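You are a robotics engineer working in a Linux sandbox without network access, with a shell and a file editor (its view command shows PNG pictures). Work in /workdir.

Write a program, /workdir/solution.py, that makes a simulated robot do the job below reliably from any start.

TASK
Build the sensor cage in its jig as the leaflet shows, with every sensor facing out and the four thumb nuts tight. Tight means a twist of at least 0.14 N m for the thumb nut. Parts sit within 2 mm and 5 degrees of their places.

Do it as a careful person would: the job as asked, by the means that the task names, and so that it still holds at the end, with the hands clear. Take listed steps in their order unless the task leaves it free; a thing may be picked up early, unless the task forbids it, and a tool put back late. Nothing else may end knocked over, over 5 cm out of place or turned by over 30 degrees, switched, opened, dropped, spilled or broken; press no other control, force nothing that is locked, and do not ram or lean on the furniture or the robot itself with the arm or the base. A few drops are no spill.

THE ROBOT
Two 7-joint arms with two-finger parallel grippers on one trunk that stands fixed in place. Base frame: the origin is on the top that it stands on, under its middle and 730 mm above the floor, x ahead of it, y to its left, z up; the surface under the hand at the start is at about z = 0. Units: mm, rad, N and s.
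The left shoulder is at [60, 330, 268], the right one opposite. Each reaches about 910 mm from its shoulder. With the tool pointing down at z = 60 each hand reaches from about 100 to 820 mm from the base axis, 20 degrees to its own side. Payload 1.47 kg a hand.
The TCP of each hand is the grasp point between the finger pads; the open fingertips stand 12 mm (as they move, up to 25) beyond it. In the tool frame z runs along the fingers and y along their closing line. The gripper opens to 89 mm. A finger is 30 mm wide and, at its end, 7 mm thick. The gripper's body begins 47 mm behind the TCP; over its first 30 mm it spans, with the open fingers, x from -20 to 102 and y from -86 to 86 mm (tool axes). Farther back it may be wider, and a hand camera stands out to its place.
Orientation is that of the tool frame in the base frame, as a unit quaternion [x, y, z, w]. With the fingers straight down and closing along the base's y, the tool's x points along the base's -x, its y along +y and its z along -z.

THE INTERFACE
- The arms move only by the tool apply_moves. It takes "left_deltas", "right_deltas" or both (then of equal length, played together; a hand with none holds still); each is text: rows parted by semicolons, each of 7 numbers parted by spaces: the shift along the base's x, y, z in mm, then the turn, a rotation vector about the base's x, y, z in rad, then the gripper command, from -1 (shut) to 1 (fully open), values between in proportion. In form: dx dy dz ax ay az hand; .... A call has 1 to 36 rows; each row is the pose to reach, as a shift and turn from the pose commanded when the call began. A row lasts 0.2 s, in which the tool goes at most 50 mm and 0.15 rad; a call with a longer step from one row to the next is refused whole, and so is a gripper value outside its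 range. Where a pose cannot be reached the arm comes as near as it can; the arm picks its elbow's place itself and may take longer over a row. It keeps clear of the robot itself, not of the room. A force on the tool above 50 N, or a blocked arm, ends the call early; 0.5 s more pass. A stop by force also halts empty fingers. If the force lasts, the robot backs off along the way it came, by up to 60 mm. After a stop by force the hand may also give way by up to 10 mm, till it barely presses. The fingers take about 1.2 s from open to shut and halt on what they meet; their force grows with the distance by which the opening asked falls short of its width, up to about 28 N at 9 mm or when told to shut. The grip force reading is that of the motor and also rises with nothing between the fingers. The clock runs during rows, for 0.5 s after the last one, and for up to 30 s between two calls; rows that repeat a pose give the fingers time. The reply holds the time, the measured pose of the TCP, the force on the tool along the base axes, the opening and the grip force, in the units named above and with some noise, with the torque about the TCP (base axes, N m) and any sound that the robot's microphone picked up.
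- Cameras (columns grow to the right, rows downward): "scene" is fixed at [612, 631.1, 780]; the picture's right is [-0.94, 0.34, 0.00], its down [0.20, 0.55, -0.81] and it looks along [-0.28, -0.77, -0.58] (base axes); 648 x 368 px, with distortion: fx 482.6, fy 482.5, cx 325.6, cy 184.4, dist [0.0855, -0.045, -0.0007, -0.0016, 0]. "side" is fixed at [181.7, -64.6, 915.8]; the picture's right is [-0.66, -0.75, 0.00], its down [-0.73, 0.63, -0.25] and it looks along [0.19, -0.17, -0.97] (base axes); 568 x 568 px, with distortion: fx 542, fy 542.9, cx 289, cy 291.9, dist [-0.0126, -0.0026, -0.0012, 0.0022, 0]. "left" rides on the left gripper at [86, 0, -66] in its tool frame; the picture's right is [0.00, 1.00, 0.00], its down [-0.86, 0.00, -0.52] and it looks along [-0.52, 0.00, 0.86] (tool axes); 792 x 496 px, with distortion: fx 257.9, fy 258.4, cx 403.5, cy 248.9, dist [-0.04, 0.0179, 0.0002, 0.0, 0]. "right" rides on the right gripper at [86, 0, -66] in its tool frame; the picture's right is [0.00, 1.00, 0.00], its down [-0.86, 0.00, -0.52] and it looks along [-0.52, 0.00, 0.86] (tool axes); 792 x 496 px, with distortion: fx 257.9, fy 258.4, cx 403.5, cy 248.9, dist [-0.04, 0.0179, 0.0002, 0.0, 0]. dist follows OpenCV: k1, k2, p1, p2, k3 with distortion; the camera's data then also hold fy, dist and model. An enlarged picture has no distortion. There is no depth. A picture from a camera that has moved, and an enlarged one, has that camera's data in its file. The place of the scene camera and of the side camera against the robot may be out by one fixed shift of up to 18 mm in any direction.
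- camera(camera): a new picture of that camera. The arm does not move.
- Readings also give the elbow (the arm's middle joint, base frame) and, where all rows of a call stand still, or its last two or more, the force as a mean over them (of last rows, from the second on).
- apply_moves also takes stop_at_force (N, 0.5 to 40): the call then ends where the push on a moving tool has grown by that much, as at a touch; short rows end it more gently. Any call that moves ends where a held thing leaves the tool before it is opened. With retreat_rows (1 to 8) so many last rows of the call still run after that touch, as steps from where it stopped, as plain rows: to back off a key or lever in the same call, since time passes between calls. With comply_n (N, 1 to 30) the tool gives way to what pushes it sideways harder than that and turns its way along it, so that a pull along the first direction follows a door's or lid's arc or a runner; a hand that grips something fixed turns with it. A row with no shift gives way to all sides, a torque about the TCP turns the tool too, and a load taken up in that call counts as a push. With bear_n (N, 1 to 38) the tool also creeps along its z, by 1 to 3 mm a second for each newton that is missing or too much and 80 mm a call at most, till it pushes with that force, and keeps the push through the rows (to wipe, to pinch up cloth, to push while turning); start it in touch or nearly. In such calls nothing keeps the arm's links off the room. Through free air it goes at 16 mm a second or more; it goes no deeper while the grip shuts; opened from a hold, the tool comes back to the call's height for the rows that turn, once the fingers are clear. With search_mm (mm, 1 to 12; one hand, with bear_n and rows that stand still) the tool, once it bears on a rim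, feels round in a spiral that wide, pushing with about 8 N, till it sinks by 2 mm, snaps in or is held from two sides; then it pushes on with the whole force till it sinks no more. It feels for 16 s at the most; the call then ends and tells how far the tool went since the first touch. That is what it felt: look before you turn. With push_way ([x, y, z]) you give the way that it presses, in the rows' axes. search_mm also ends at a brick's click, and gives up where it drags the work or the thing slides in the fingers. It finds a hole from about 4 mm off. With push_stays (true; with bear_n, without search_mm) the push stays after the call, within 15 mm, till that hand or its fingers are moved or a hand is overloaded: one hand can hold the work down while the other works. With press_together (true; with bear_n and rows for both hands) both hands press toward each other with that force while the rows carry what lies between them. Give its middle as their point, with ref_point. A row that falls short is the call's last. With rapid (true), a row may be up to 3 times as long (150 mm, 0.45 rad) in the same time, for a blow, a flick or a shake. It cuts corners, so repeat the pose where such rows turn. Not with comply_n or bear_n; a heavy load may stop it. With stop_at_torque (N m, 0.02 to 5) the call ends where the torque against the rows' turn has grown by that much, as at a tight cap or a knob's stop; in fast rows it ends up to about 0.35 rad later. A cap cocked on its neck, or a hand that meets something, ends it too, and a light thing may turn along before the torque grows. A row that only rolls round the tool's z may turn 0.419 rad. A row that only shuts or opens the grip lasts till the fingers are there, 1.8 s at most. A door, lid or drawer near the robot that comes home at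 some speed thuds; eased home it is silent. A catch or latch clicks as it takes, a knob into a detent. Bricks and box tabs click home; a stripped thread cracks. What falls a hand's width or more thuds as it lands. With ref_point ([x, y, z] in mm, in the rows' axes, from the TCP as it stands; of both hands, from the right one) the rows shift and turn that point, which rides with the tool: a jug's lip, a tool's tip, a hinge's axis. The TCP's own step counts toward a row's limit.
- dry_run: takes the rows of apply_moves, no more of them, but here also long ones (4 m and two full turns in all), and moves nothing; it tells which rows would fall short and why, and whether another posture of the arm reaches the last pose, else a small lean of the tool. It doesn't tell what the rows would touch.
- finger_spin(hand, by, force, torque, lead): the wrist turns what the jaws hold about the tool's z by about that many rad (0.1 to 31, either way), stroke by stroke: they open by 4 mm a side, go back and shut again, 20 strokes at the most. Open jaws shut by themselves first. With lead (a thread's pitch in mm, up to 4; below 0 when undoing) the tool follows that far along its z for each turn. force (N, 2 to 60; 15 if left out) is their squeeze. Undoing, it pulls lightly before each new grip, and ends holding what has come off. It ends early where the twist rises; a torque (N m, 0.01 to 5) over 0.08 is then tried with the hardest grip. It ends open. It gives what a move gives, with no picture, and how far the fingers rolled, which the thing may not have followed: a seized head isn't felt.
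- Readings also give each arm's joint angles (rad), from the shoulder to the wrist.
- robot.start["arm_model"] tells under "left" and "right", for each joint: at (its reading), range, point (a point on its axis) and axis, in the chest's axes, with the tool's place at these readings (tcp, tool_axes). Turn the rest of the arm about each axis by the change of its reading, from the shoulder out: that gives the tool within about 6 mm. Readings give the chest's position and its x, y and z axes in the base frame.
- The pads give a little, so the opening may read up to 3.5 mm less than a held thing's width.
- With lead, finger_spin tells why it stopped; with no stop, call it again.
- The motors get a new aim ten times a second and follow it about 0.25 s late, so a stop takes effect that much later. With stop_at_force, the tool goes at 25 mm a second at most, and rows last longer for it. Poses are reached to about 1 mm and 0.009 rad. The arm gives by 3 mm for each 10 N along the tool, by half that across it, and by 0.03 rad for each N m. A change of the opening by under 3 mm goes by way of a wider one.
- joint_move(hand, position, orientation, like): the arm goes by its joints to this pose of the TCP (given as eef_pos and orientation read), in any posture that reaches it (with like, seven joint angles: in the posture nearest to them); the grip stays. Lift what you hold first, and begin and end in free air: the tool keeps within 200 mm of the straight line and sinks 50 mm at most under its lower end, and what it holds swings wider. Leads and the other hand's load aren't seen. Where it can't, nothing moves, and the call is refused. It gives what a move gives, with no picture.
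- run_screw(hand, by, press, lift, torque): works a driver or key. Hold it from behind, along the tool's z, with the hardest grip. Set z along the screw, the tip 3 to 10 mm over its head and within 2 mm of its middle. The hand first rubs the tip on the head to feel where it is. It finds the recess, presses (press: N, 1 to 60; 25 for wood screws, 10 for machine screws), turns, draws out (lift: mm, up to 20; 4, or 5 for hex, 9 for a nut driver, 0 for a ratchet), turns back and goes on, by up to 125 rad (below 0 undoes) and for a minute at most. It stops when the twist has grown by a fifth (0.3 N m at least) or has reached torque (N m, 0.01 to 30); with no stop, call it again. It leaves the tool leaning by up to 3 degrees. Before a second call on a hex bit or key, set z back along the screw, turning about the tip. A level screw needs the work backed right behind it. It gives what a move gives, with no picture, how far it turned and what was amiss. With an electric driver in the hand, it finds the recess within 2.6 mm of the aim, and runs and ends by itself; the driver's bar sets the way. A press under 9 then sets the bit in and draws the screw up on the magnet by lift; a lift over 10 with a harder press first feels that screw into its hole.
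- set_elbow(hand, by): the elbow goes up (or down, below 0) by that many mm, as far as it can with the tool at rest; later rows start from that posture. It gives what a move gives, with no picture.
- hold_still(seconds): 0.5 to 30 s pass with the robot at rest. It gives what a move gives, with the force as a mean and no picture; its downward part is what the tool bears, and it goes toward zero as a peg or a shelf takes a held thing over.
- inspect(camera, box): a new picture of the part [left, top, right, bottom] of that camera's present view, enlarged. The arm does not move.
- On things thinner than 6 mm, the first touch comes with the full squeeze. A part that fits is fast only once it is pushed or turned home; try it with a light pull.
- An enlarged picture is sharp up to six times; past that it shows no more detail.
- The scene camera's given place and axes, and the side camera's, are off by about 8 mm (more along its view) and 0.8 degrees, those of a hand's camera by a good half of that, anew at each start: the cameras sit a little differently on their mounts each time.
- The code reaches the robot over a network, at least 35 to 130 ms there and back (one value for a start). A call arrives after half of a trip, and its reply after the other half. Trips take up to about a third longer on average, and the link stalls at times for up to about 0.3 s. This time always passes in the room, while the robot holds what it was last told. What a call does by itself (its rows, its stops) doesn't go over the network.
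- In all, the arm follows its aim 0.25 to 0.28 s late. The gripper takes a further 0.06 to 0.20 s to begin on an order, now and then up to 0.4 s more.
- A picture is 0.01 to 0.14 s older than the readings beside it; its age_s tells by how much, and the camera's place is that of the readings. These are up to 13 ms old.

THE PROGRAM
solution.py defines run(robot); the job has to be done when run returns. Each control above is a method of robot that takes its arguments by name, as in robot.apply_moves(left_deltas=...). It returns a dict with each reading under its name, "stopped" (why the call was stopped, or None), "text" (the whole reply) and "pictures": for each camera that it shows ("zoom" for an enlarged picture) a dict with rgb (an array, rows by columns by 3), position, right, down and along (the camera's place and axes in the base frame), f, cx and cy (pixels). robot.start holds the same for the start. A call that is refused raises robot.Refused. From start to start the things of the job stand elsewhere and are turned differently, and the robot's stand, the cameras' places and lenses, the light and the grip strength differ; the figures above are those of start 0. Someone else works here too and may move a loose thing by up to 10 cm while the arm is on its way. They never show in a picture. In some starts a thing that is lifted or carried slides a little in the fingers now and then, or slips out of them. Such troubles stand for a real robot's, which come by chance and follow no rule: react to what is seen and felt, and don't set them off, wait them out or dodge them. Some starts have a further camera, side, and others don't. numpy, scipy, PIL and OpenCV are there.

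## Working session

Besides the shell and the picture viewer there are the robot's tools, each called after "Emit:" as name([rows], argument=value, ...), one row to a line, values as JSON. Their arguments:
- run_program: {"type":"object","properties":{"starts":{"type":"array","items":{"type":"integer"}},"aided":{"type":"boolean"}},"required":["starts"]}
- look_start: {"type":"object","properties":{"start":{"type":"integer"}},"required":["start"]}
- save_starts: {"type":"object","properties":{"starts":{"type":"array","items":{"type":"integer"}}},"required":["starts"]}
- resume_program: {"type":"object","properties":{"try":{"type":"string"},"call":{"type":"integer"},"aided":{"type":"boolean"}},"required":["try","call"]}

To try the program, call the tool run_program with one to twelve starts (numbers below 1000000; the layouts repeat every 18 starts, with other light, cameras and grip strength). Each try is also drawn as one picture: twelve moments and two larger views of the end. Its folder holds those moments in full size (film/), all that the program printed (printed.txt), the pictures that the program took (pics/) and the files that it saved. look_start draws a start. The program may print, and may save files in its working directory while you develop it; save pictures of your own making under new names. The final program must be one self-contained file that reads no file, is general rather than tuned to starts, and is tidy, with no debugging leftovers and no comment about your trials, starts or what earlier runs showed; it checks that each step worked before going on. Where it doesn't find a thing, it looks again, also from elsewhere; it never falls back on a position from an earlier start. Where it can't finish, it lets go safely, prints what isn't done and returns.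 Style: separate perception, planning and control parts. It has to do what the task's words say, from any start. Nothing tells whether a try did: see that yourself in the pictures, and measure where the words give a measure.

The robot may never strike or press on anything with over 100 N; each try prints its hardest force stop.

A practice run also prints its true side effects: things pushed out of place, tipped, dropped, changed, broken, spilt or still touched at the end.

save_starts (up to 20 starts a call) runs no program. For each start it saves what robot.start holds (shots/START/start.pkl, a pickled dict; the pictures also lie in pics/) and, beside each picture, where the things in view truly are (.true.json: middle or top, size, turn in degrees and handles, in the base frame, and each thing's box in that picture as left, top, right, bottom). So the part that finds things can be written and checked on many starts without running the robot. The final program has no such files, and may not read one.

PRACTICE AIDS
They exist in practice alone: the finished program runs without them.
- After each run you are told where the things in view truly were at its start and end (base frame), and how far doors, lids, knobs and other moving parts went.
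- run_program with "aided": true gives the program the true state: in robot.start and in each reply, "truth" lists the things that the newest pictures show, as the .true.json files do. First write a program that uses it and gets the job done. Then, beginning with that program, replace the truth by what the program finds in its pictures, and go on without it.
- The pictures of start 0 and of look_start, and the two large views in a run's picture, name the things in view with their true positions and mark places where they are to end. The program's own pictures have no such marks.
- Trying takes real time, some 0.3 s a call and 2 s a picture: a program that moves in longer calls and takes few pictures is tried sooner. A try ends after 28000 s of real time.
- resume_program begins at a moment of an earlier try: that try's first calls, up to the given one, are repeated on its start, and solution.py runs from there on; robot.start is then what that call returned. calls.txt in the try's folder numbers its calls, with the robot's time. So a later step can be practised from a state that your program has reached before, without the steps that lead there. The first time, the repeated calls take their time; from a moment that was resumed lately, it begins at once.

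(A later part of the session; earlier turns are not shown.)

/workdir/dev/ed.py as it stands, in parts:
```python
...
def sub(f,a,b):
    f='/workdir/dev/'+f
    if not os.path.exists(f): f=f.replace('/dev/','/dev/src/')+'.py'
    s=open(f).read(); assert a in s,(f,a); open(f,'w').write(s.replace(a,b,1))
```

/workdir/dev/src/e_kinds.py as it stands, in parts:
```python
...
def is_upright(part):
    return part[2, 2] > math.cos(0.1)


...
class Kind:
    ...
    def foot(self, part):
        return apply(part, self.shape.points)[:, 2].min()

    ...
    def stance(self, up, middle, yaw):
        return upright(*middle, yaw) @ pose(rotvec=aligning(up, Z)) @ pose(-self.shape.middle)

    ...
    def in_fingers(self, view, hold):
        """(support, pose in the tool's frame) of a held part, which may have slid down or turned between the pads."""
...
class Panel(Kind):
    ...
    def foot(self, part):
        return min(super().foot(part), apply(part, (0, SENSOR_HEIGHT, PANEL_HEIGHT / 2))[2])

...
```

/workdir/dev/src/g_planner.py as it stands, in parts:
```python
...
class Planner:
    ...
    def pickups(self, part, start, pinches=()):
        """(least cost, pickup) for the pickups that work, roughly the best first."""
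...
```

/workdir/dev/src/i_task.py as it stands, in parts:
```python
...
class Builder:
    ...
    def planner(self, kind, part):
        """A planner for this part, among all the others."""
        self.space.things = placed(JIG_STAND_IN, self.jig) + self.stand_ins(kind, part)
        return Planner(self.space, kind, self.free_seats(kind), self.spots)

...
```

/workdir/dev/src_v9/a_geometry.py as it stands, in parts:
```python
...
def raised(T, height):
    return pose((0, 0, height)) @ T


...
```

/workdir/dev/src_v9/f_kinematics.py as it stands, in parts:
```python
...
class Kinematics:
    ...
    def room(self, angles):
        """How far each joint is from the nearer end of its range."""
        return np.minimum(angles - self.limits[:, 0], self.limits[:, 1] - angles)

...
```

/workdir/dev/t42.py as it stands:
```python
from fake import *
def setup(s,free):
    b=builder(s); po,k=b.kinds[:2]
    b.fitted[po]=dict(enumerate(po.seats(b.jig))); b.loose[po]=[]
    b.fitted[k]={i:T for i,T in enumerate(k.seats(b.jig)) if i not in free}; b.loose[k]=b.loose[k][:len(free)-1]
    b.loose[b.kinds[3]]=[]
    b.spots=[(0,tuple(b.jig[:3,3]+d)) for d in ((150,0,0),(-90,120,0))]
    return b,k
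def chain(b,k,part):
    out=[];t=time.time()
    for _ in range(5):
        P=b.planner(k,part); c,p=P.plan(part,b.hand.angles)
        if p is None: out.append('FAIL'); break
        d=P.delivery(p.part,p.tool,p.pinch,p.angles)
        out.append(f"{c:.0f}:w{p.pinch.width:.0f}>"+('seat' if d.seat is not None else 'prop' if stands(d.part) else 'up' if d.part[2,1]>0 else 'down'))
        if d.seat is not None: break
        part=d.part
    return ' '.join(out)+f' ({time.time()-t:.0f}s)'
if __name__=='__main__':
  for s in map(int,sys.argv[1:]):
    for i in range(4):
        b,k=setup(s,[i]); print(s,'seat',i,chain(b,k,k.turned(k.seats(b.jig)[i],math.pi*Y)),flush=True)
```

View /workdir/dev/v.png

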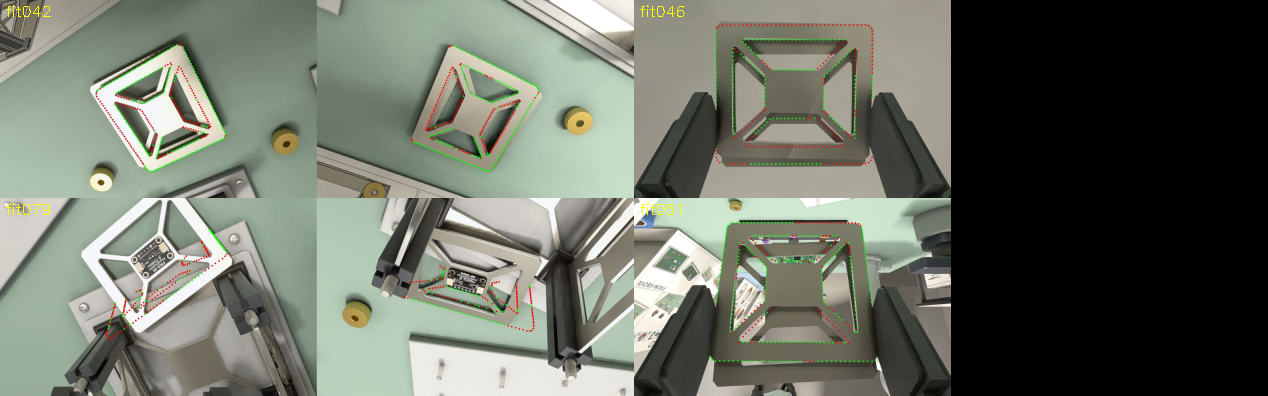

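```bash
cd /workdir/dev; export OMP_NUM_THREADS=1; rm -rf src_v10; cp -r src src_v10; grep -n "def postures" -A14 src/f_kinematics.py | cut -c1-130; cat > /tmp/e5.py <<'E'
from ed import sub
sub('g_planner', "drift = 400 * np.clip(0.18 - room[:, 3], 0, None)       # an elbow that is folded right up swings out by itself",
                 "drift = 7000 * np.clip(0.18 - room[:, 3], 0, None) ** 2     # an elbow folded right up swings out by itself")
sub('e_kinds', "shifts = (12, 8.5) if", "shifts = (14, 8.5) if")
sub('e_kinds', "cost=12 - shift", "cost=14 - shift")
sub('e_kinds', "math.copysign(0.035, part[2, 2] + 0.5)", "math.copysign(0.04 if is_upright(part) else 0.1, part[2, 2] + 0.5)")
sub('i_task', "PATIENCE = 16 ", "PATIENCE = 30 ")
sub('e_kinds', '''    def in_fingers(self, view, hold):
        """(support, pose in the tool's frame) of a held part, which may have slid down or turned between the pads."""
''', '''    def in_fingers(self, view, hold, suspect):
        """(support, pose in the tool's frame) of a held part, which may have slid down or turned between the pads."""
''')
sub('e_kinds', '''        for fall in range(0, self.slide, 8) if max(fits, key=first)[0] < 0.75 else ():
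''', '''        for fall in range(0, self.slide + suspect, 8) if max(fits, key=first)[0] < 0.75 else ():
''')
E
sed -n '/def in_fingers/,/return support, inverse/p' src/e_kinds.py | head -0; cat > t48.py <<'E'
from t42 import *
rng=np.random.default_rng(1)
for s in (8,3):
  b,k=setup(s,[0,1,2]); b.loose[k]=[]; b.loose[b.kinds[2]]=[]
  for up in (Y,-Y):
    out=[]
    for r in (92,105,125):
      n=0
      for i in range(12):
        a=rng.uniform(0,6.28); d=np.array((math.cos(a),math.sin(a))); d=d/np.abs(d).max()*r
        part=k.stance(up,(*(b.jig[:2,3]+d),0),rng.uniform(0,6.28)); part=raised(part,-k.foot(part)+(6 if r<110 else 0))
        n+=next(b.planner(k,part).pickups(part,b.hand.angles),None) is not None
      out.append(f'r{r}: {n}/12')
    print(s,up,*out,flush=True)
E
timeout 400 python t48.py; grep HUNTED ../runs/037_start206/log.txt | tail -1 | cut -c1-120
```

```text
37:    def postures(self, target):
38-        """Joint angles, elbows and wrists for a pose of the tool, in small steps of the last joint."""
39-        q7 = np.tile(np.linspace(*self.limits[6], 360), 2)
40-        hand = target[:3, :3] @ self.hand[:3, :3].T @ about('z', -q7)
41-        wrists = target[:3, 3] - hand @ self.hand[:3, 3]
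42-        reach = np.einsum('nji,nj->ni', hand, wrists - self.shoulder)
43-        upper, fore = (complex(link[2], link[0]) for link in (self.upper_arm, self.forearm))
44-        in_hand = reach[:, 2] + 1j * reach[:, 0]
45-        with np.errstate(invalid='ignore'):
46-            bend = np.arccos(((reach ** 2).sum(1) - abs(upper) ** 2 - abs(fore) ** 2) / (2 * abs(upper * fore)))
47-            q4 = np.angle(upper / fore) + bend
48-            in_forearm = upper * np.exp(-1j * q4) + fore
49-            q6 = wrap(np.repeat([1, -1], 360) * np.arccos(in_forearm.real / np.abs(in_hand)) - np.angle(in_hand))
50-            q5 = np.arctan2(-reach[:, 1] / in_forearm.imag, (in_hand * np.exp(1j * q6)).imag / in_forearm.imag)
51-        good = np.isfinite(q5)
8 [0. 1. 0.] r92: 10/12 r105: 11/12 r125: 12/12
8 [-0. -1. -0.] r92: 12/12 r105: 11/12 r125: 12/12
3 [0. 1. 0.] r92: 11/12 r105: 12/12 r125: 12/12
3 [-0. -1. -0.] r92: 12/12 r105: 12/12 r125: 12/12
   HUNTED sensor panel [ 258.92 -354.52   13.87] [(array([ 259., -355.,   14.]), array([ 0.9, -0.4,  0.1])), (array([ 33
```

```bash
cd /workdir/dev; ls; wc -l src/*.py; cat /tmp/e5.py; cat build.sh; cat ed.py
```

```text
base.py
base2.py
build.sh
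cal008.pkl
data.py
dbg.py
drops.py
ed.py
fake.py
fake13.py
fake_out.txt
fitjig.py
hunt.py
jm.py
jm2.py
lg
lib.py
m.py
m_left.png
m_right.png
m_scene.png
m_side.png
mkres.py
mont.py
nospin.py
sl
src
src_v1
src_v10
src_v2
src_v3
src_v4
src_v5
src_v6
src_v7
src_v8
src_v9
t.py
t1.py
t10.py
t11.py
t12.py
t13.py
t14.py
t15.py
t16.py
t17.py
t18.py
t19.py
t2.py
t20.py
t21.py
t22.py
t23.py
t3.py
t30.py
t31.py
t32.py
t33.py
t34.py
t35.py
t36.py
t37.py
t4.py
t40.py
t41.py
t42.py
t43.py
t44.py
t45.py
t46.py
t47.py
t48.py
t5.py
t6.py
t7.py
t8.py
t9.py
tr
truth.py
unused.py
v.png
v1.png
vis.py
x1.py
x10.py
x11.py
x12.py
x13.py
x14.py
x2.py
x3.py
x4.py
x5.py
x6.py
x7.py
x8.py
x9.py
x_jig.npy
xr.py
   212 src/a_geometry.py
   115 src/b_parts.py
   242 src/c_perception.py
   235 src/d_search.py
   364 src/e_kinds.py
    73 src/f_kinematics.py
   346 src/g_planner.py
   150 src/h_control.py
   397 src/i_task.py
  2134 total
from ed import sub
sub('g_planner', "drift = 400 * np.clip(0.18 - room[:, 3], 0, None)       # an elbow that is folded right up swings out by itself",
                 "drift = 7000 * np.clip(0.18 - room[:, 3], 0, None) ** 2     # an elbow folded right up swings out by itself")
sub('e_kinds', "shifts = (12, 8.5) if", "shifts = (14, 8.5) if")
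sub('e_kinds', "cost=12 - shift", "cost=14 - shift")
sub('e_kinds', "math.copysign(0.035, part[2, 2] + 0.5)", "math.copysign(0.04 if is_upright(part) else 0.1, part[2, 2] + 0.5)")
sub('i_task', "PATIENCE = 16 ", "PATIENCE = 30 ")
sub('e_kinds', '''    def in_fingers(self, view, hold):
        """(support, pose in the tool's frame) of a held part, which may have slid down or turned between the pads."""
''', '''    def in_fingers(self, view, hold, suspect):
        """(support, pose in the tool's frame) of a held part, which may have slid down or turned between the pads."""
''')
sub('e_kinds', '''        for fall in range(0, self.slide, 8) if max(fits, key=first)[0] < 0.75 else ():
''', '''        for fall in range(0, self.slide + suspect, 8) if max(fits, key=first)[0] < 0.75 else ():
''')
#!/bin/bash
# usage: build.sh [extra files]
cd /workdir/dev; cat src/[a-z]_*.py "$@" > /workdir/solution.py; python -m py_compile /workdir/solution.py
import os
def sub(f,a,b):
    f='/workdir/dev/'+f
    if not os.path.exists(f): f=f.replace('/dev/','/dev/src/')+'.py'
    s=open(f).read(); assert a in s,(f,a); open(f,'w').write(s.replace(a,b,1))
```

```bash
cd /workdir/dev; cat src/i_task.py
```

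```text
# ======================================================================================
# The job
# ======================================================================================

FEELERS = ((0, 0), (0, 0.6), (0, -0.6), (1, 0), (-1, 0), (0, 1.2), (0, -1.2),   # offsets in a seat's frame
           (0, 1.8), (0, -1.8), (2, 0), (-2, 0), (0, 2.4), (0, -2.4))


class Builder:
    PATIENCE = 16       # steps that may go by without a part being fitted

    def __init__(self, robot):
        self.robot = robot
        self.hand, self.idle_hand = Hand(robot, 'right'), Hand(robot, 'left')
        self.arm = self.hand.arm
        self.eye, self.space = Eye(robot, self.hand), Space(self.arm)
        self.kinds = [Post(), Panel(), Lid(), Nut()]
        self.homes = {kind: [] for kind in self.kinds}      # where the parts were laid out
        self.loose = {kind: [] for kind in self.kinds}      # where they are believed to be, the next one first
        self.lost = {kind: [] for kind in self.kinds}       # where one stood before it slipped, and may again
        self.fitted = {kind: {} for kind in self.kinds}     # by the number of the seat
        self.tight, self.mistaken = set(), []
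        self.jig, self.spots, self.load = None, [], NO_LOAD
        self.doubt = None                                   # a place where things may not be as believed
        self.caught_more = False                            # whether the last grip was wider than its part

    # ---------------------------------------------------------------- what is where

    def free_seats(self, kind):
        return {number: seat for number, seat in enumerate(kind.seats(self.jig)) if number not in self.fitted[kind]}

    def stand_ins(self, kind, part):
        """Rough solids for the known parts, other than this one."""
        return [solid for other_kind in self.kinds
                for other in (*self.loose[other_kind], *self.fitted[other_kind].values())
                if other_kind is not kind or kind.apart(part, other) for solid in placed(other_kind.stand_in, other)]

    def scenery(self, kind, part):
        solids = placed(JIG_STAND_IN, self.jig, HIDES) + self.stand_ins(kind, part)
        return [solid for solid in solids if np.linalg.norm(solid.centre - kind.middle(part)) < 130] + kind.cover(part)

    def is_possible(self, kind, part):
        """Whether a loose part can be there: on the near bench, and neither in the jig's plate nor in a fitted part."""
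        middle = kind.middle(part)
        return (self.space.is_on_bench(middle) and JIG_STAND_IN[0].distance(apply(inverse(self.jig), middle)) > 3
                and all(kind.apart(part, other) for other in self.fitted[kind].values()))

    def planner(self, kind, part):
        """A planner for this part, among all the others."""
        self.space.things = placed(JIG_STAND_IN, self.jig) + self.stand_ins(kind, part)
        return Planner(self.space, kind, self.free_seats(kind), self.spots)

    # ---------------------------------------------------------------- getting about

    def rise(self):
        clear = self.space.over(self.hand.aim, self.load)
        if clear[2, 3] > self.hand.aim[2, 3] + 4 and not self.hand.move(clear):
            raise Trouble('the hand could not rise')

    def travel(self, target, angles):
        self.rise()
        for route in self.space.routes(self.hand.angles, angles, self.load) if angles is not None else ():
            with contextlib.suppress(self.robot.Refused):
                for waypoint in route:
                    self.hand.swing(self.arm.forward(waypoint)[0], waypoint)
                return self.hand.swing(target, angles)
        raise Trouble('the arm found no way there')

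    @contextlib.contextmanager
    def trying(self, tool):
        """Notes a pose of the tool that leads to trouble, so that later plans avoid it."""
        try:
            yield
        except Dropped:
            raise
        except Trouble:
            self.space.failed.append(tool)
            raise

    def release(self, opening):
        self.hand.open(opening)
        self.load = NO_LOAD
        self.hand.move(drawn_back(self.hand.aim, BACK_OFF))

    def get_ready(self):
        """Parks the left hand in front of its own shoulder, and brings the right one over the work."""
        left, right = self.idle_hand, self.hand
        left.move(pose(left.arm.shoulder * (1, 1, 0) + (290, 0, 330))
                  @ upright(0, 0, 0, -left.arm.bearing(left.pose[:3, 3])) @ pose(rotvec=rotvec_of(left.pose)), 45)
        right.open(4)
        angles = np.r_[self.space.visit([tool_at(self.space.hub + 320 * Z, 0)], right.angles)[1][:6], right.angles[6]]
        right.swing(self.arm.forward(angles)[0], angles)

    def stand_clear(self):
        """Lets go of anything held on the first thing below, and takes the hand up and away."""
        if self.hand.held_width is not None:
            self.hand.move(raised(self.hand.aim, -self.hand.aim[2, 3]), 4, stop_at_force=4)
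            self.release(min(self.hand.held_width + 12, Hand.WIDEST))
        next(self.ring(self.space.hub, 300, [0]), None)

    # ---------------------------------------------------------------- looking round

    def ring(self, centre, height, bearings):
        """Takes the hand over a place, with the camera at each bearing from straight out that it can get to."""
        for bearing in sorted(bearings, key=lambda bearing: bearing * np.sign(self.hand.angles[6])):
            target = tool_at((*centre[:2], height), self.arm.bearing(centre) + bearing)
            with contextlib.suppress(Trouble):
                self.travel(target, self.space.visit([target], self.hand.angles)[1])
                yield bearing

    def look_round(self, centre, height=310, bearings=np.arange(-2.5, 2.6, 1.0)):
        views = [self.eye.wide() for _ in self.ring(centre, height, bearings)]
        if len(views) < 2:
            raise Trouble('the hand could not look round')
        return views

    def survey(self, views):
        """The bench round the jig as seen from above."""
        top = TopView(views, self.jig[:2, 3] - (380, 340), self.jig[:2, 3] + (250, 380), 2.0)
        self.spots = free_spots(top, self.jig, self.arm.shoulder)
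        return top

    def measure_jig(self, near):
        """Finds the exact place of the jig and of the camera on its mount. Gives wide views of the bench."""
        eye, self.space.middle = self.eye, near
        views = self.look_round(self.space.hub)
        seen = sight_jig(views, near, 110)
        if len(seen) < 2:
            raise Trouble('the jig was not seen again')
        wide, sightings = zip(*seen)
        jig, eye.mount, _ = calibrate(wide, sightings[0], np.eye(4), (4, 3, 2, 1.5), sightings)
        outline = apply(jig, list(itertools.product((-56, 56), (-56, 56), (SOCKET_FLOOR, BOLT_TOP))))
        close = []
        for height, bearings in ((260, (-1, 1)), (175, (-2, 0, 2))):
            close += [eye.close(outline) for _ in self.ring(self.arm.outward(jig[:3, 3], 240), height, bearings)]
        jig, eye.mount, support = calibrate(close, jig, eye.mount, (2, 1, 0.6, 0.4))
        if support < 0.55:
            raise Trouble('the jig could not be measured')
        self.jig, self.space.middle, self.hand.elbow_limit = jig, jig[:3, 3], jig[1, 3] - ELBOW_ROOM - 10
        for view in views:
            view.mount = eye.mount
        return views

    def take_stock(self):
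        """Finds the jig, from other places if need be, and then the parts round it."""
        hub = self.space.hub
        for shift, height in (((0, 0), 310), ((-30, -60), 270), ((40, 90), 270), ((0, 0), 240)):
            try:
                centre = self.arm.outward(hub + (*shift, 0), 270)
                seen = sight_jig(self.look_round(centre, height, (-2.1, 0, 2.1)), centre, 280)
                if seen:
                    top = self.survey(self.measure_jig(seen[0][1][:3, 3]))
                    break
            except Trouble as trouble:
                print(f'Looking again: {trouble}.')
        else:
            raise Trouble('the jig was not found')
        for kind in self.kinds:
            guesses = [guess for guess in kind.guesses(top) if gap(guess, self.jig) > 70]
            self.homes[kind] = guesses[:len(self.free_seats(kind))]
            self.loose[kind] = list(self.homes[kind])

    def hunt(self, kind, place):
        """Looks round a place for the parts of this kind that are not yet fitted, however they lie."""
        def mistakes(part):
            return sum(not kind.apart(part, other) for other in self.mistaken)

        def rank(part):
            """Near ones come first, and a leaning one before what it may lean on."""
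            return np.linalg.norm(kind.middle(part)[:2] - place[:2]) + 25 * is_upright(part) + 60 * mistakes(part)

        self.hand.move(raised(self.hand.aim, max(0.0, 240 - self.hand.aim[2, 3])))
        self.hand.open(4)
        views = self.look_round(self.space.vantage(place), 240)
        top, seats = self.survey(views), self.free_seats(kind).values()
        leads = [*kind.leads(top, self.homes[kind]), *((part, STRAY_SLACK) for part in (*self.loose[kind], *seats))]
        scans = [scan(views, kind.shape, guess, slack, kind.cover(guess)) for guess, slack in leads]
        sightings = [(0.5, part) for part in self.loose[kind]] + [(0.48, part) for part in self.lost[kind]]
        for _, part in distinct([found for found in scans if self.is_possible(kind, found[1])], kind)[:12]:
            support, part = kind.refine(views, part, (2, 1.2), self.scenery(kind, part))
            sightings.append((kind.merit(support, part, top), part))
        sightings = [(merit - 0.12 * mistakes(part), part) for merit, part in sightings]
        parts = [part for merit, part in distinct(sightings, kind) if merit > 0.35][:len(seats)]
        self.loose[kind] = sorted(parts, key=rank)

    def examine(self, kind, guess):
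        """Looks closely from two sides. Gives the part's pose and the views."""
        views = []
        for look, angles in self.planner(kind, guess).looks(guess, self.hand.angles):
            with contextlib.suppress(Trouble), self.trying(look):
                self.travel(look, angles)
                views.append(self.eye.close(kind.bounds(guess, max(kind.slack) + 4)))
        support, part = kind.locate(views, guess, self.scenery(kind, guess)) if views else (0, None)
        if support < 0.45:
            self.mistaken.append(guess)
            raise Trouble('it is not where it was expected')
        return kind.oriented(views, part), views

    # ---------------------------------------------------------------- picking

    def approach(self, kind, views, pickup):
        """Brings the open fingers round the part, after a last look. Gives the part's pose."""
        hand, pinch, part, scenery = self.hand, pickup.pinch, pickup.part, self.scenery(kind, pickup.part)
        self.travel(self.space.over(drawn_back(pickup.tool, BACK_OFF)), pickup.angles)
        hand.set_opening(pinch.opening)
        hand.reach(drawn_back(pickup.tool, BACK_OFF))
        view = self.eye.close(kind.bounds(part, 6))
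        if kind.refine([view], part, (2.5, 1.2, 0.6), scenery)[0] < 0.3:
            raise Trouble('it is no longer there')
        part = kind.straightened(kind.refine([*views, view], part, (2, 1, 0.6), scenery)[1])
        grasp = part @ inverse(pickup.part) @ pickup.tool
        hand.move(drawn_back(grasp, BACK_OFF - 10))
        hand.move(grasp, 4, stop_at_force=6)
        if np.linalg.norm(hand.pose[:3, 3] - grasp[:3, 3]) > (6 if hand.stopped else 4):
            if hand.fell_short:
                self.doubt = None
            hand.move(drawn_back(grasp, BACK_OFF))
            raise Trouble('the fingers did not get there')
        if pinch.floor == 0:
            hand.move(raised(hand.aim, -6), 1, stop_at_force=3)
        return part

    def pick(self, kind, views, pickup):
        """Takes up the part; gives its pose in the tool's frame."""
        hand, pinch = self.hand, pickup.pinch
        part = self.approach(kind, views, pickup)
        try:
            hand.grip(pinch.width)
            hold = squeezed(inverse(hand.pose) @ part, pinch)
            self.load = kind.bounds(hold)
            hand.lift()
        except Trouble:
            self.caught_more = hand.opening > pinch.width + 1
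            self.release(pinch.opening)
            raise
        self.rise()
        return self.in_hand(kind, hold)

    def in_hand(self, kind, hold):
        """The part's pose in the tool's frame, corrected if it has moved in the fingers."""
        part = self.hand.pose @ hold
        view = self.eye.close(np.vstack([kind.bounds(part, 10), kind.bounds(raised(part, -kind.slide))]))
        support, seen = kind.in_fingers(view, hold)
        if support > 0.45 and np.linalg.norm(kind.bounds(seen) - kind.bounds(hold), axis=1).max() > 2.5:
            hold = seen
        self.load = kind.bounds(hold)
        return hold

    # ---------------------------------------------------------------- placing

    def set_down(self, goal):
        self.hand.move(raised(goal, 25), 10, stop_at_force=4)
        self.hand.move(raised(goal, -1), 1.5, stop_at_force=4)

    def enter(self, kind, seat, hold):
        """Feels round for the way into the seat. Gives the goal of the tool as corrected by that, or None."""
        hand, goal = self.hand, seat @ inverse(hold)
        hand.move(raised(goal, self.hand.aim[2, 3] - goal[2, 3]))
        hand.reach(raised(goal, kind.entry + 20))
        if not hand.move(raised(goal, kind.entry + 4), 2, stop_at_force=5):     # it hangs lower than it was seen to
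            goal = raised(goal, hand.pose[2, 3] - goal[2, 3] - kind.entry)
        for offset in FEELERS:
            aim = pose(seat[:3, :2] @ offset) @ goal
            hand.move(raised(aim, kind.entry + 4), 3)
            hand.move(raised(aim, kind.entry - 6), 0.7, stop_at_force=5)
            if hand.pose[2, 3] - goal[2, 3] < kind.entry - kind.way_in:
                return aim
        return None

    def push_home(self, kind, goal, delivery):
        """Takes a part that has entered its seat as far as the hand is to take it. Tells whether it can be let go."""
        hand, short = self.hand, delivery.let_go[2, 3] - delivery.part[2, 3]
        if isinstance(kind, Nut):
            hand.follow([wound(hand.aim, delivery.part, angle) for angle in np.linspace(0, FIRST_TURN, 7)])
            return True
        if short > 1:
            return hand.move(raised(goal, short), 4, stop_at_force=12)
        if kind.entry < 20 or hand.move(raised(goal, 8), 4, stop_at_force=12):
            hand.move(raised(goal, -4), 1, stop_at_force=10)
        return hand.pose[2, 3] - goal[2, 3] < max(3, kind.entry - 25)

    def insert(self, kind, hold, delivery):
        for _ in range(2):
            hold = self.in_hand(kind, hold)
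            self.rise()
            goal = self.enter(kind, delivery.part, hold)
            if goal is not None and self.push_home(kind, goal, delivery):
                return
            self.rise()
        raise Trouble('it does not go in')

    def deliver(self, kind, planner, hold, pinch):
        """Takes the part to a seat or sets it aside; gives its pose there."""
        delivery = planner.delivery(self.hand.pose @ hold, self.hand.pose, pinch, self.hand.angles)
        if delivery.part is None:
            raise Trouble('there is nowhere to take it')
        goal = delivery.let_go @ inverse(hold)
        with self.trying(goal):
            self.travel(self.space.over(goal, self.load), delivery.angles)
            if delivery.seat is None:
                self.set_down(goal)
            else:
                self.insert(kind, hold, delivery)
        return delivery.part

    def carry(self, kind, part, views):
        """Takes a part on towards its seat, or back if that fails. Gives its new pose."""
        planner = self.planner(kind, part)
        pinches, self.caught_more = kind.parting_pinches(part) if self.caught_more else (), False
        pickup = planner.plan(kind.straightened(part), self.hand.angles, pinches=pinches)[1]
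        if pickup is None:
            self.mistaken.append(part)
            raise Trouble('there is no way to carry it')
        with self.trying(pickup.tool):
            hold = self.pick(kind, views, pickup)
        try:
            part = self.deliver(kind, planner, hold, pickup.pinch)
        except Dropped:
            raise
        except Trouble as trouble:
            print(f'Putting the {kind.name} back: {trouble}.')
            self.travel(self.space.over(pickup.tool, self.load), pickup.angles)
            self.set_down(pickup.tool)
        self.release(pickup.pinch.opening)
        return part

    def tighten(self, kind, seat, way, views):
        """Runs a nut that is `way` mm over its seat down the bolt till the twist is reached."""
        pickup = self.planner(kind, seat).twist(raised(seat, way), self.hand.angles)
        if pickup.tool is None:
            raise Trouble('there is no room to turn it')
        with self.trying(pickup.tool):
            self.approach(kind, views, pickup)
            tight = self.hand.screw(max(way, 0.0), pickup.angles)
            self.release(pickup.pinch.opening)
            if not tight:
                raise Trouble('it does not come tight')

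    # ---------------------------------------------------------------- step by step

    def step(self, kind):
        """Looks at the next part: notes it as fitted if it is, and takes it further if not."""
        guess = self.loose[kind].pop(0)
        self.doubt = kind.middle(guess)
        part, views = self.examine(kind, guess)
        seat, place = min(self.free_seats(kind).items(), key=lambda seat: gap(seat[1], part))
        if kind.sits(part, place) and (not isinstance(kind, Nut) or seat in self.tight):
            self.fitted[kind][seat] = part
        elif isinstance(kind, Nut) and kind.sits(part, place, kind.entry + 2):
            self.loose[kind].insert(0, place)
            self.tighten(kind, place, part[2, 3] - place[2, 3], views)
            self.tight.add(seat)
        else:
            self.loose[kind].insert(0, part)
            self.loose[kind][0] = self.carry(kind, part, views)
        self.doubt = None

    def fit_all(self, kind):
        elsewhere = itertools.cycle(apply(self.jig, np.c_[np.vstack([(0, 0), circle(170, sides=5)]), np.zeros(6)]))
        patience = self.PATIENCE
        while self.free_seats(kind):
            if not patience:
                raise Trouble(f'a {kind.name} could not be fitted')
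            done = len(self.fitted[kind])
            try:
                if self.doubt is not None or not self.loose[kind]:
                    place, self.doubt = next(elsewhere) if self.doubt is None else self.doubt, None
                    self.hunt(kind, place)
                else:
                    self.step(kind)
            except Dropped:
                print(f'A {kind.name} slipped out of the fingers.')
                self.load, self.doubt = NO_LOAD, self.hand.pose[:3, 3]
                self.lost[kind] = [self.loose[kind].pop(0)]
            except (Trouble, self.robot.Refused) as trouble:
                print(f'Trouble with a {kind.name}: {trouble}.')
                if self.hand.held_width is not None:
                    self.stand_clear()
            patience = patience - 1 if len(self.fitted[kind]) == done else self.PATIENCE

    def build(self):
        try:
            self.get_ready()
            self.take_stock()
            for kind in self.kinds:
                self.fit_all(kind)
            print('The cage is built and its four thumb nuts are tight.')
        except (Trouble, self.robot.Refused) as trouble:
            counts = ', '.join(f'{len(kind.seats(np.eye(4))) - len(self.fitted[kind])} x {kind.name}'
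                               for kind in self.kinds)
            print(f'Not finished: {trouble}. Still to be fitted: {counts}.')
        with contextlib.suppress(Trouble, self.robot.Refused):
            self.stand_clear()


def run(robot):
    Builder(robot).build()
```

```bash
cd /workdir/dev; cat src/e_kinds.py
```

```text
# ======================================================================================
# The kinds of parts: how each is recognised, where it is held and where it belongs
# ======================================================================================

class Pinch(NamedTuple):
    """A place to hold a part, in its own frame."""
    point: np.ndarray
    closing: np.ndarray
    width: float
    opening: float
    depth: float            # how far past the point the fingertips go, the floor permitting
    floor: float = 2.0      # how near they may come to what the part rests on; at 0 they feel for it
    cost: float = 0.0
    firm: bool = True       # whether it holds the part well enough to put it in its seat
    leans: tuple = (0.0, 0.3, -0.3, 0.55, -0.55, 0.8, -0.8, -1.05)      # of the hand; above zero: towards the camera


def corners(jig, height):
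    return [jig @ upright(0, 0, 0, k * QUARTER) @ upright(BOLT_AT, BOLT_AT, height) for k in range(4)]


def is_upright(part):
    return part[2, 2] > math.cos(0.1)


def stands(part):
    return part[2, 2] > 0.7


def distinct(sightings, kind):
    """Of (score, pose) pairs that stand for the same part, only the best; the best first."""
    kept = []
    for score, part in sorted(sightings, key=first, reverse=True):
        if all(kind.apart(part, other) for _, other in kept):
            kept.append((score, part))
    return kept


def squeezed(hold, pinch):
    """The pose in the tool's frame into which the shutting fingers push a part."""
    point, closing = apply(hold, pinch.point), hold[:3, :3] @ pinch.closing
    return pose(-point[1] * Y) @ turn_about(point, aligning(closing, np.sign(closing[1]) * Y)) @ hold


STRAY_SLACK = (5, 5, 5, 0.12, 0.12, 0.12)
STRAY_SPREAD = (2, 2, 3, 0.06, 0.06, 0.1)


class Kind:
    """Each kind has `guesses` for its parts as they are laid out, and `leads` for those that have strayed."""

    look_turn = 0.7                             # the camera swings this far to both sides of a part
    slack = (12, 12, 2, 0.02, 0.02, 0.28)       # how far a guess may be off, along and about the part's axes
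    spread = (3, 3, 4, 0.02, 0.02, 0.1)         # the same, once it has been scanned for
    slide = 24                                  # how far it can be seen to have slid in the fingers
    way_in = 4.0                                # how far it goes past the mouth of its seat once it has found it
    stances = (Z,)                              # the directions that point up when a part is set aside

    def bounds(self, part, margin=0.0):
        points = self.shape.points
        low, high = points.min(0) - margin, points.max(0) + margin
        return apply(part, list(itertools.product(*zip(low, high))))

    def middle(self, part):
        return apply(part, self.shape.middle)

    def foot(self, part):
        return apply(part, self.shape.points)[:, 2].min()

    def apart(self, part, other):
        return np.linalg.norm(self.middle(part) - self.middle(other)) > 11

    def turned(self, part, rotvec):
        return part @ turn_about(self.shape.middle, rotvec)

    def straightened(self, part):
        """A part that all but stands upright, turned about its middle till it does."""
        return turn_about(self.middle(part), aligning(part[:3, 2], Z)) @ part if is_upright(part) else part

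    def stance(self, up, middle, yaw):
        return upright(*middle, yaw) @ pose(rotvec=aligning(up, Z)) @ pose(-self.shape.middle)

    def variants(self, guess):
        """(pose, slack) for what is hard to tell from the guess at a distance."""
        return [(guess, self.slack)]

    def merit(self, support, part, top):
        """How much to believe in a part that was seen from a distance."""
        return support

    def twins(self, part):
        """Poses that come to the same."""
        return [part]

    def parting_pinches(self, part):
        """Other places to hold a part, for when the fingers have caught its neighbour along with it."""
        return []

    def refine(self, views, guess, reaches, scenery):
        return fit(views, self.shape, guess, self.spread if is_upright(guess) else STRAY_SPREAD, reaches, scenery)

    def locate(self, views, guess, scenery):
        """(support, pose) of the part in close views of the guess."""
        scans = sorted((scan(views, self.shape, *variant, scenery) for variant in self.variants(guess)), key=first)
        starts = [guess, *(part for _, part in scans[-3:]), scan(views, self.shape, guess, STRAY_SLACK, scenery)[1]]
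        return max((self.refine(views, start, (2.5, 1.5, 1, 0.6), scenery) for start in starts), key=first)

    def in_fingers(self, view, hold):
        """(support, pose in the tool's frame) of a held part, which may have slid down or turned between the pads."""
        def settle(start, spread, doubt):
            support, found = fit([view], self.shape, start, spread, (2, 1, 0.6), frame=frame)
            return support - doubt, found

        part, frame = view.tool @ hold, view.tool @ pose(18 * Z)
        fits = [settle(raised(part, -fall), (0.5, 0.5, 2, 0.005, 0.01, 0.005), 0.05 if fall else 0.0)
                for fall in range(0, self.slide + 1, 3)]
        for fall in range(0, self.slide, 8) if max(fits, key=first)[0] < 0.75 else ():
            turned = scan([view], self.shape, raised(part, -fall), (8, 0, 5, 0, 0.25, 0), frame=frame)[1]
            fits.append(settle(turned, (2, 0.5, 3, 0.01, 0.05, 0.01), 0.1))
        support, part = max(fits, key=first)
        return support, inverse(view.tool) @ part

    def cover(self, part):
        """What may hide some of the part where it stands."""
        return []

    def oriented(self, views, part):
        return part

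    def seatings(self, seat):
        return [seat @ upright(0, 0, 0, k * QUARTER) for k in range(4)]

    def reserve(self, seat):
        """The cost of using up a seat that is better kept till last."""
        return 0.0

    def sits(self, part, seat):
        turn = min(np.linalg.norm(rotvec_of(inverse(seating) @ part)) for seating in self.seatings(seat))
        return np.abs(self.middle(part) - self.middle(seat)).max() < 2.5 and turn < 0.09

    def rests(self, spot):
        """Poses in which the part can be set down there."""
        for up, yaw in itertools.product(self.stances, turns(2 * math.pi, 45)):
            rest = self.stance(up, spot, yaw)
            yield raised(rest, -self.foot(rest))

    def props(self, seat):
        """Poses in which the part can be stood up next to a free seat."""
        return []

    def topple(self, rest):
        """How far tilted a part may be let go, and still fall into this rest."""
        return 0.0


class Post(Kind):
    name, shape = 'corner post', POST
    entry = BOLT_TOP - SOCKET_FLOOR
    stand_in = [box(-7.4, 7.4, -7.4, 7.4, 0, POST_HEIGHT, DARK)]
    pinches = [Pinch(height * Z, closing, POST_WIDTH, 28, 15) for height in (45, 61) for closing in (X, Y)]
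    stances = (Z, X, Y, -X, -Y)

    def guesses(self, top):
        return [upright(x, y, BOARD_TOP) for score, x, y, _ in search_posts(top, 6) if score > 0.25]

    def leads(self, top, homes):
        for _, x, y, _ in search_posts(top, 6):
            for (variant, _), tilt in itertools.product(self.variants(upright(x, y, 4)), (0.03, 0.25)):
                yield variant, (7, 7, 5, tilt, tilt, 0.3)
        for height in (10, 20):
            for _, x, y, yaw in search_lying_posts(top, height + 5, 5):
                yield self.stance(-X, (x, y, height), yaw), (7, 4, 7, 0.08, 0.25, 0.15)

    def variants(self, guess):
        return [(guess @ upright(0, 0, 0, yaw), self.slack) for yaw in turns(QUARTER, 30)]

    def twins(self, part):
        return [twin for twin in (part, self.turned(part, math.pi * X)) if twin[2, 2] > -0.5]

    def seats(self, jig):
        return corners(jig, SOCKET_FLOOR)


class Panel(Kind):
    """Once its sensor has been seen, a panel's y axis points to that side, and its z axis away from the pins."""

    name, shape = 'sensor panel', PANEL
    look_turn = 1.1
    slack = (12, 12, 2, 0.05, 0.01, 0.04)
    spread = (2, 2, 1, 0.04, 0.01, 0.04)
    slide = 0                                   # the hand camera sees a held panel edge on
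    entry = SOCKET_FLOOR + POST_HEIGHT - SOCKET_TOP
    stand_in = [box(-39.3, 39.3, -1, 1, 0, PANEL_HEIGHT, HIDES)]
    pinches = ([Pinch(np.array((x, 0, z)), Y, PANEL_THICKNESS, 16, 8.5)
                for x, z in ((0, 61.5), (0, 8.5), (-30.8, 35), (30.8, 35))]
               + [Pinch(np.array((0, 3.5, 35)), X, 27.3, 36, 1.7, 0, 3, firm=False),
                  Pinch(56 * Z, X, PANEL_WIDTH, 87, 5, 0, 6), Pinch(35 * Z, Z, PANEL_HEIGHT, 80, 5, 0, 6)])
    stances = (Y, -Y)

    def guesses(self, top):
        _, x, y, yaw = search_rack(top, 1)[0]
        return [upright(x, y, RACK_FLOOR, yaw) @ upright(0, slot) for slot in RACK_SLOTS]

    def leads(self, top, homes):
        slots = [part for _, part in distinct([(0, slot) for slot in homes + self.guesses(top)], self)]
        for slot, along, tilt in itertools.product(slots, (-36, 0, 36), (-0.42, -0.21, 0, 0.21, 0.42)):
            yield slot @ pose((along, 0, 2), (tilt, 0, 0)), (18, 12, 4, 0.11, 0.02, 0.06)
        for height in (5, 18):
            for _, x, y, yaw in search_flat_panels(top, height, 3):
                yield self.stance(Y, (x, y, height), yaw), (3, 7, 3, 0.25, 0.05, 0.25)

    def apart(self, part, other):
        """One may lean on another."""
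        shift, slant = self.middle(part) - self.middle(other), np.cross(part[:3, 1], other[:3, 1])
        return np.linalg.norm(shift) > (4 if abs(slant @ part[:3, 0]) > 0.12 else 11)

    def parting_pinches(self, part):
        """By its side edges, with the pads shifted away from what it leans on."""
        shifts = (12, 8.5) if stands(part) and abs(part[2, 1]) > 0.07 else ()
        return [Pinch(np.array((0, math.copysign(shift, part[2, 1]), 33)), X, PANEL_WIDTH, 87, 10,
                      cost=12 - shift, firm=False, leans=(0.0,)) for shift in shifts]

    def foot(self, part):
        return min(super().foot(part), apply(part, (0, SENSOR_HEIGHT, PANEL_HEIGHT / 2))[2])

    def cover(self, part):
        return placed([box(-46, 46, -6, 6, -5, RAIL_HEIGHT, HIDES)], part) if stands(part) else []

    def oriented(self, views, part):
        """Unless its pins show otherwise, it is not taken to stand on its head."""
        part = part if sensor_evidence(views, part) > 0 else self.turned(part, math.pi * Z)
        benefit = math.copysign(0.035, part[2, 2] + 0.5)
        return part if pin_evidence(views, part) + benefit > 0 else self.turned(part, math.pi * Y)

    def seats(self, jig):
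        return [jig @ upright(0, 0, 0, k * QUARTER) @ upright(0, BOLT_AT, SOCKET_TOP) for k in range(4)]

    def seatings(self, seat):
        return [seat]

    def reserve(self, seat):
        """A panel that has fallen flat goes in with the hand leaning, for which there is most room at the sides."""
        return 3 * seat[1, 1] ** 2

    def props(self, seat):
        """It leans on the two posts from outside, with its foot on the bench."""
        prop = seat @ pose((0, 32, -SOCKET_TOP), (0.3, 0, 0))
        return [prop, self.turned(prop, math.pi * Z)]

    def topple(self, rest):
        return 0.0 if stands(rest) else 0.9


class Lid(Kind):
    """It is held by its hub. Upside down, it is shifted by the hub's flange and turned over by its rim."""

    name, shape = 'slip ring panel', LID
    slack = (8, 8, 2, 0.01, 0.01, 0.05)
    spread = (3, 3, 2, 0.02, 0.02, 0.05)
    entry = BOLT_TOP - SOCKET_FLOOR - POST_HEIGHT
    stand_in = [*fourfold([box(41, 53, -53, 53, 0, LID_THICKNESS, HIDES),
                           prism([(11, 12), (12, 11), (41, 40), (40, 41)], 0, LID_THICKNESS, HIDES)]),
                cone(0, 0, 2, LID_HEIGHT, 11, 11, HIDES, 8)]
    pinches = ([Pinch(19 * Z, upright(0, 0, 0, yaw)[:3, 0], HUB_WIDTH, 38, 11) for yaw in turns(math.pi, 22.5)]
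               + [Pinch(np.array((x, y, 1)), Z, LID_THICKNESS, 16, 8, firm=False) for x, y in circle(46, sides=4)]
               + [Pinch(3 * Z, X, FLANGE_WIDTH, 54, 7, cost=4, firm=False)])
    stances = (Z, np.array((0, math.sin(LID_TILT), -math.cos(LID_TILT))))

    def guesses(self, top):
        return [upright(x, y, 0, yaw) for score, x, y, yaw in search_lid(top, 2) if score > 0.15]

    def leads(self, top, homes):
        """Right way up, or upside down on its hub and one of its edges."""
        for _, x, y, yaw in search_lid(top, 3):
            yield upright(x, y, 6, yaw), (5, 5, 8, 0.2, 0.2, 0.04)
            for k, shift in itertools.product(range(4), (-4, 10)):
                fallen = upright(x, y, 0, yaw + k * QUARTER) @ pose((0, shift, 0), (math.pi - LID_TILT, 0, 0))
                yield raised(fallen, -self.foot(fallen)), (8, 9, 5, 0.06, 0.06, 0.12)

    def seats(self, jig):
        return [raised(jig, SOCKET_FLOOR + POST_HEIGHT)]

    def topple(self, rest):
        return 0.6 if stands(rest) else 0.0


class Nut(Kind):
    name, shape = 'thumb nut', NUT
    slack = (7, 7, 8, 0.14, 0.14, 0)
    spread = (3, 3, 4, 0.06, 0.06, 0)
    slide, way_in = 10, -2.0
    entry = BOLT_TOP - SOCKET_FLOOR - POST_HEIGHT - LID_THICKNESS
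    stand_in = [cone(0, 0, 0, NUT_HEIGHT, 9.6, 9.6, HIDES, 8)]
    pinches = [Pinch(7.5 * Z, X, NUT_WIDTH, 29, 5)]
    stances = (Z, Y, -Y)

    def guesses(self, top):
        return [upright(x, y, BOARD_TOP / 2) for score, x, y, _ in search_nuts(top, 6) if score > 0.25]

    def leads(self, top, homes):
        spots = np.maximum(yellow_spots(top, 8), yellow_spots(top, 20))
        peaks = search_nuts(top, 6) + top.peaks(lambda yaw: spots, [0], 8, 15)
        for _, guess in distinct([(-rank, upright(x, y, 6)) for rank, (_, x, y, _) in enumerate(peaks)], self):
            yield from self.variants(guess)

    def variants(self, guess):
        """Upright, upside down, and on its side."""
        level = self.stance(Z, self.middle(guess), 0)
        lying = [(self.stance(Y, self.middle(guess), yaw), (7, 8, 7, 0.1, 0.27, 0)) for yaw in turns(2 * math.pi, 30)]
        return [(level, self.slack), (self.turned(level, math.pi * X), self.slack), *lying]

    def merit(self, support, part, top):
        middle = self.middle(part)
        return (support + top.value_at(yellow_spots(top, middle[2]), middle)) / 2

    def twins(self, part):
        level = math.atan2(-part[2, 0], part[2, 1]) if tilt_of(part) > 0.1 else 0.0
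        return [part @ upright(0, 0, 0, level + yaw) for yaw in turns(math.pi, 22.5)]

    def seats(self, jig):
        return corners(jig, SOCKET_FLOOR + POST_HEIGHT + LID_THICKNESS)

    def seatings(self, seat):
        return [seat @ upright(0, 0, 0, yaw) for yaw in turns(2 * math.pi, 22.5)]

    def sits(self, part, seat, height=2.0):
        return gap(part, seat) < 2.5 and abs(part[2, 3] - seat[2, 3]) < height and part[2, 2] > math.cos(0.2)

    def topple(self, rest):
        return 0.45 if is_upright(rest) else 0.2


def face_seen(view, panel):
    return np.sign(apply(inverse(panel), view.camera[:3, 3])[1])


def board_patch(view, panel, xs, y, zs):
    """The brightness over a grid of points about the middle of a panel."""
    x, z = np.meshgrid(xs, zs + PANEL_HEIGHT / 2)
    points = apply(panel, np.dstack([x, np.full(x.shape, y), z]))
    return brightness(sample(view.rgb, view.project(points)).astype(np.float32))


def sensor_evidence(views, panel):
    """Above zero if the sensor is on the panel's +y face: its board is speckled, the back of the panel plain."""
    total = 0.0
    for view in views:
        face = face_seen(view, panel)
        patch = board_patch(view, panel, np.arange(-11, 11, 0.3), 2.0 * face, np.arange(-6, 6, 0.6))
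        total += face * (np.abs(patch - cv2.blur(patch, (15, 1))).mean() - 0.05)
    return total


def pin_evidence(views, panel):
    """Above zero if the sensor's row of evenly spaced pins is on the panel's -z side."""
    xs, total = np.arange(-6.3, 6.4, 0.3), 0.0
    for view, side in itertools.product(views, (-1, 1)):
        if face_seen(view, panel) > 0:
            patch = board_patch(view, panel, xs, 2.8, side * np.arange(5.5, 8.6, 0.5))
            ripple = (patch - patch.mean(1, keepdims=True)) @ np.exp(2j * math.pi * xs / PIN_PITCH) / len(xs)
            total -= side * np.abs(ripple).mean()
    return total
```

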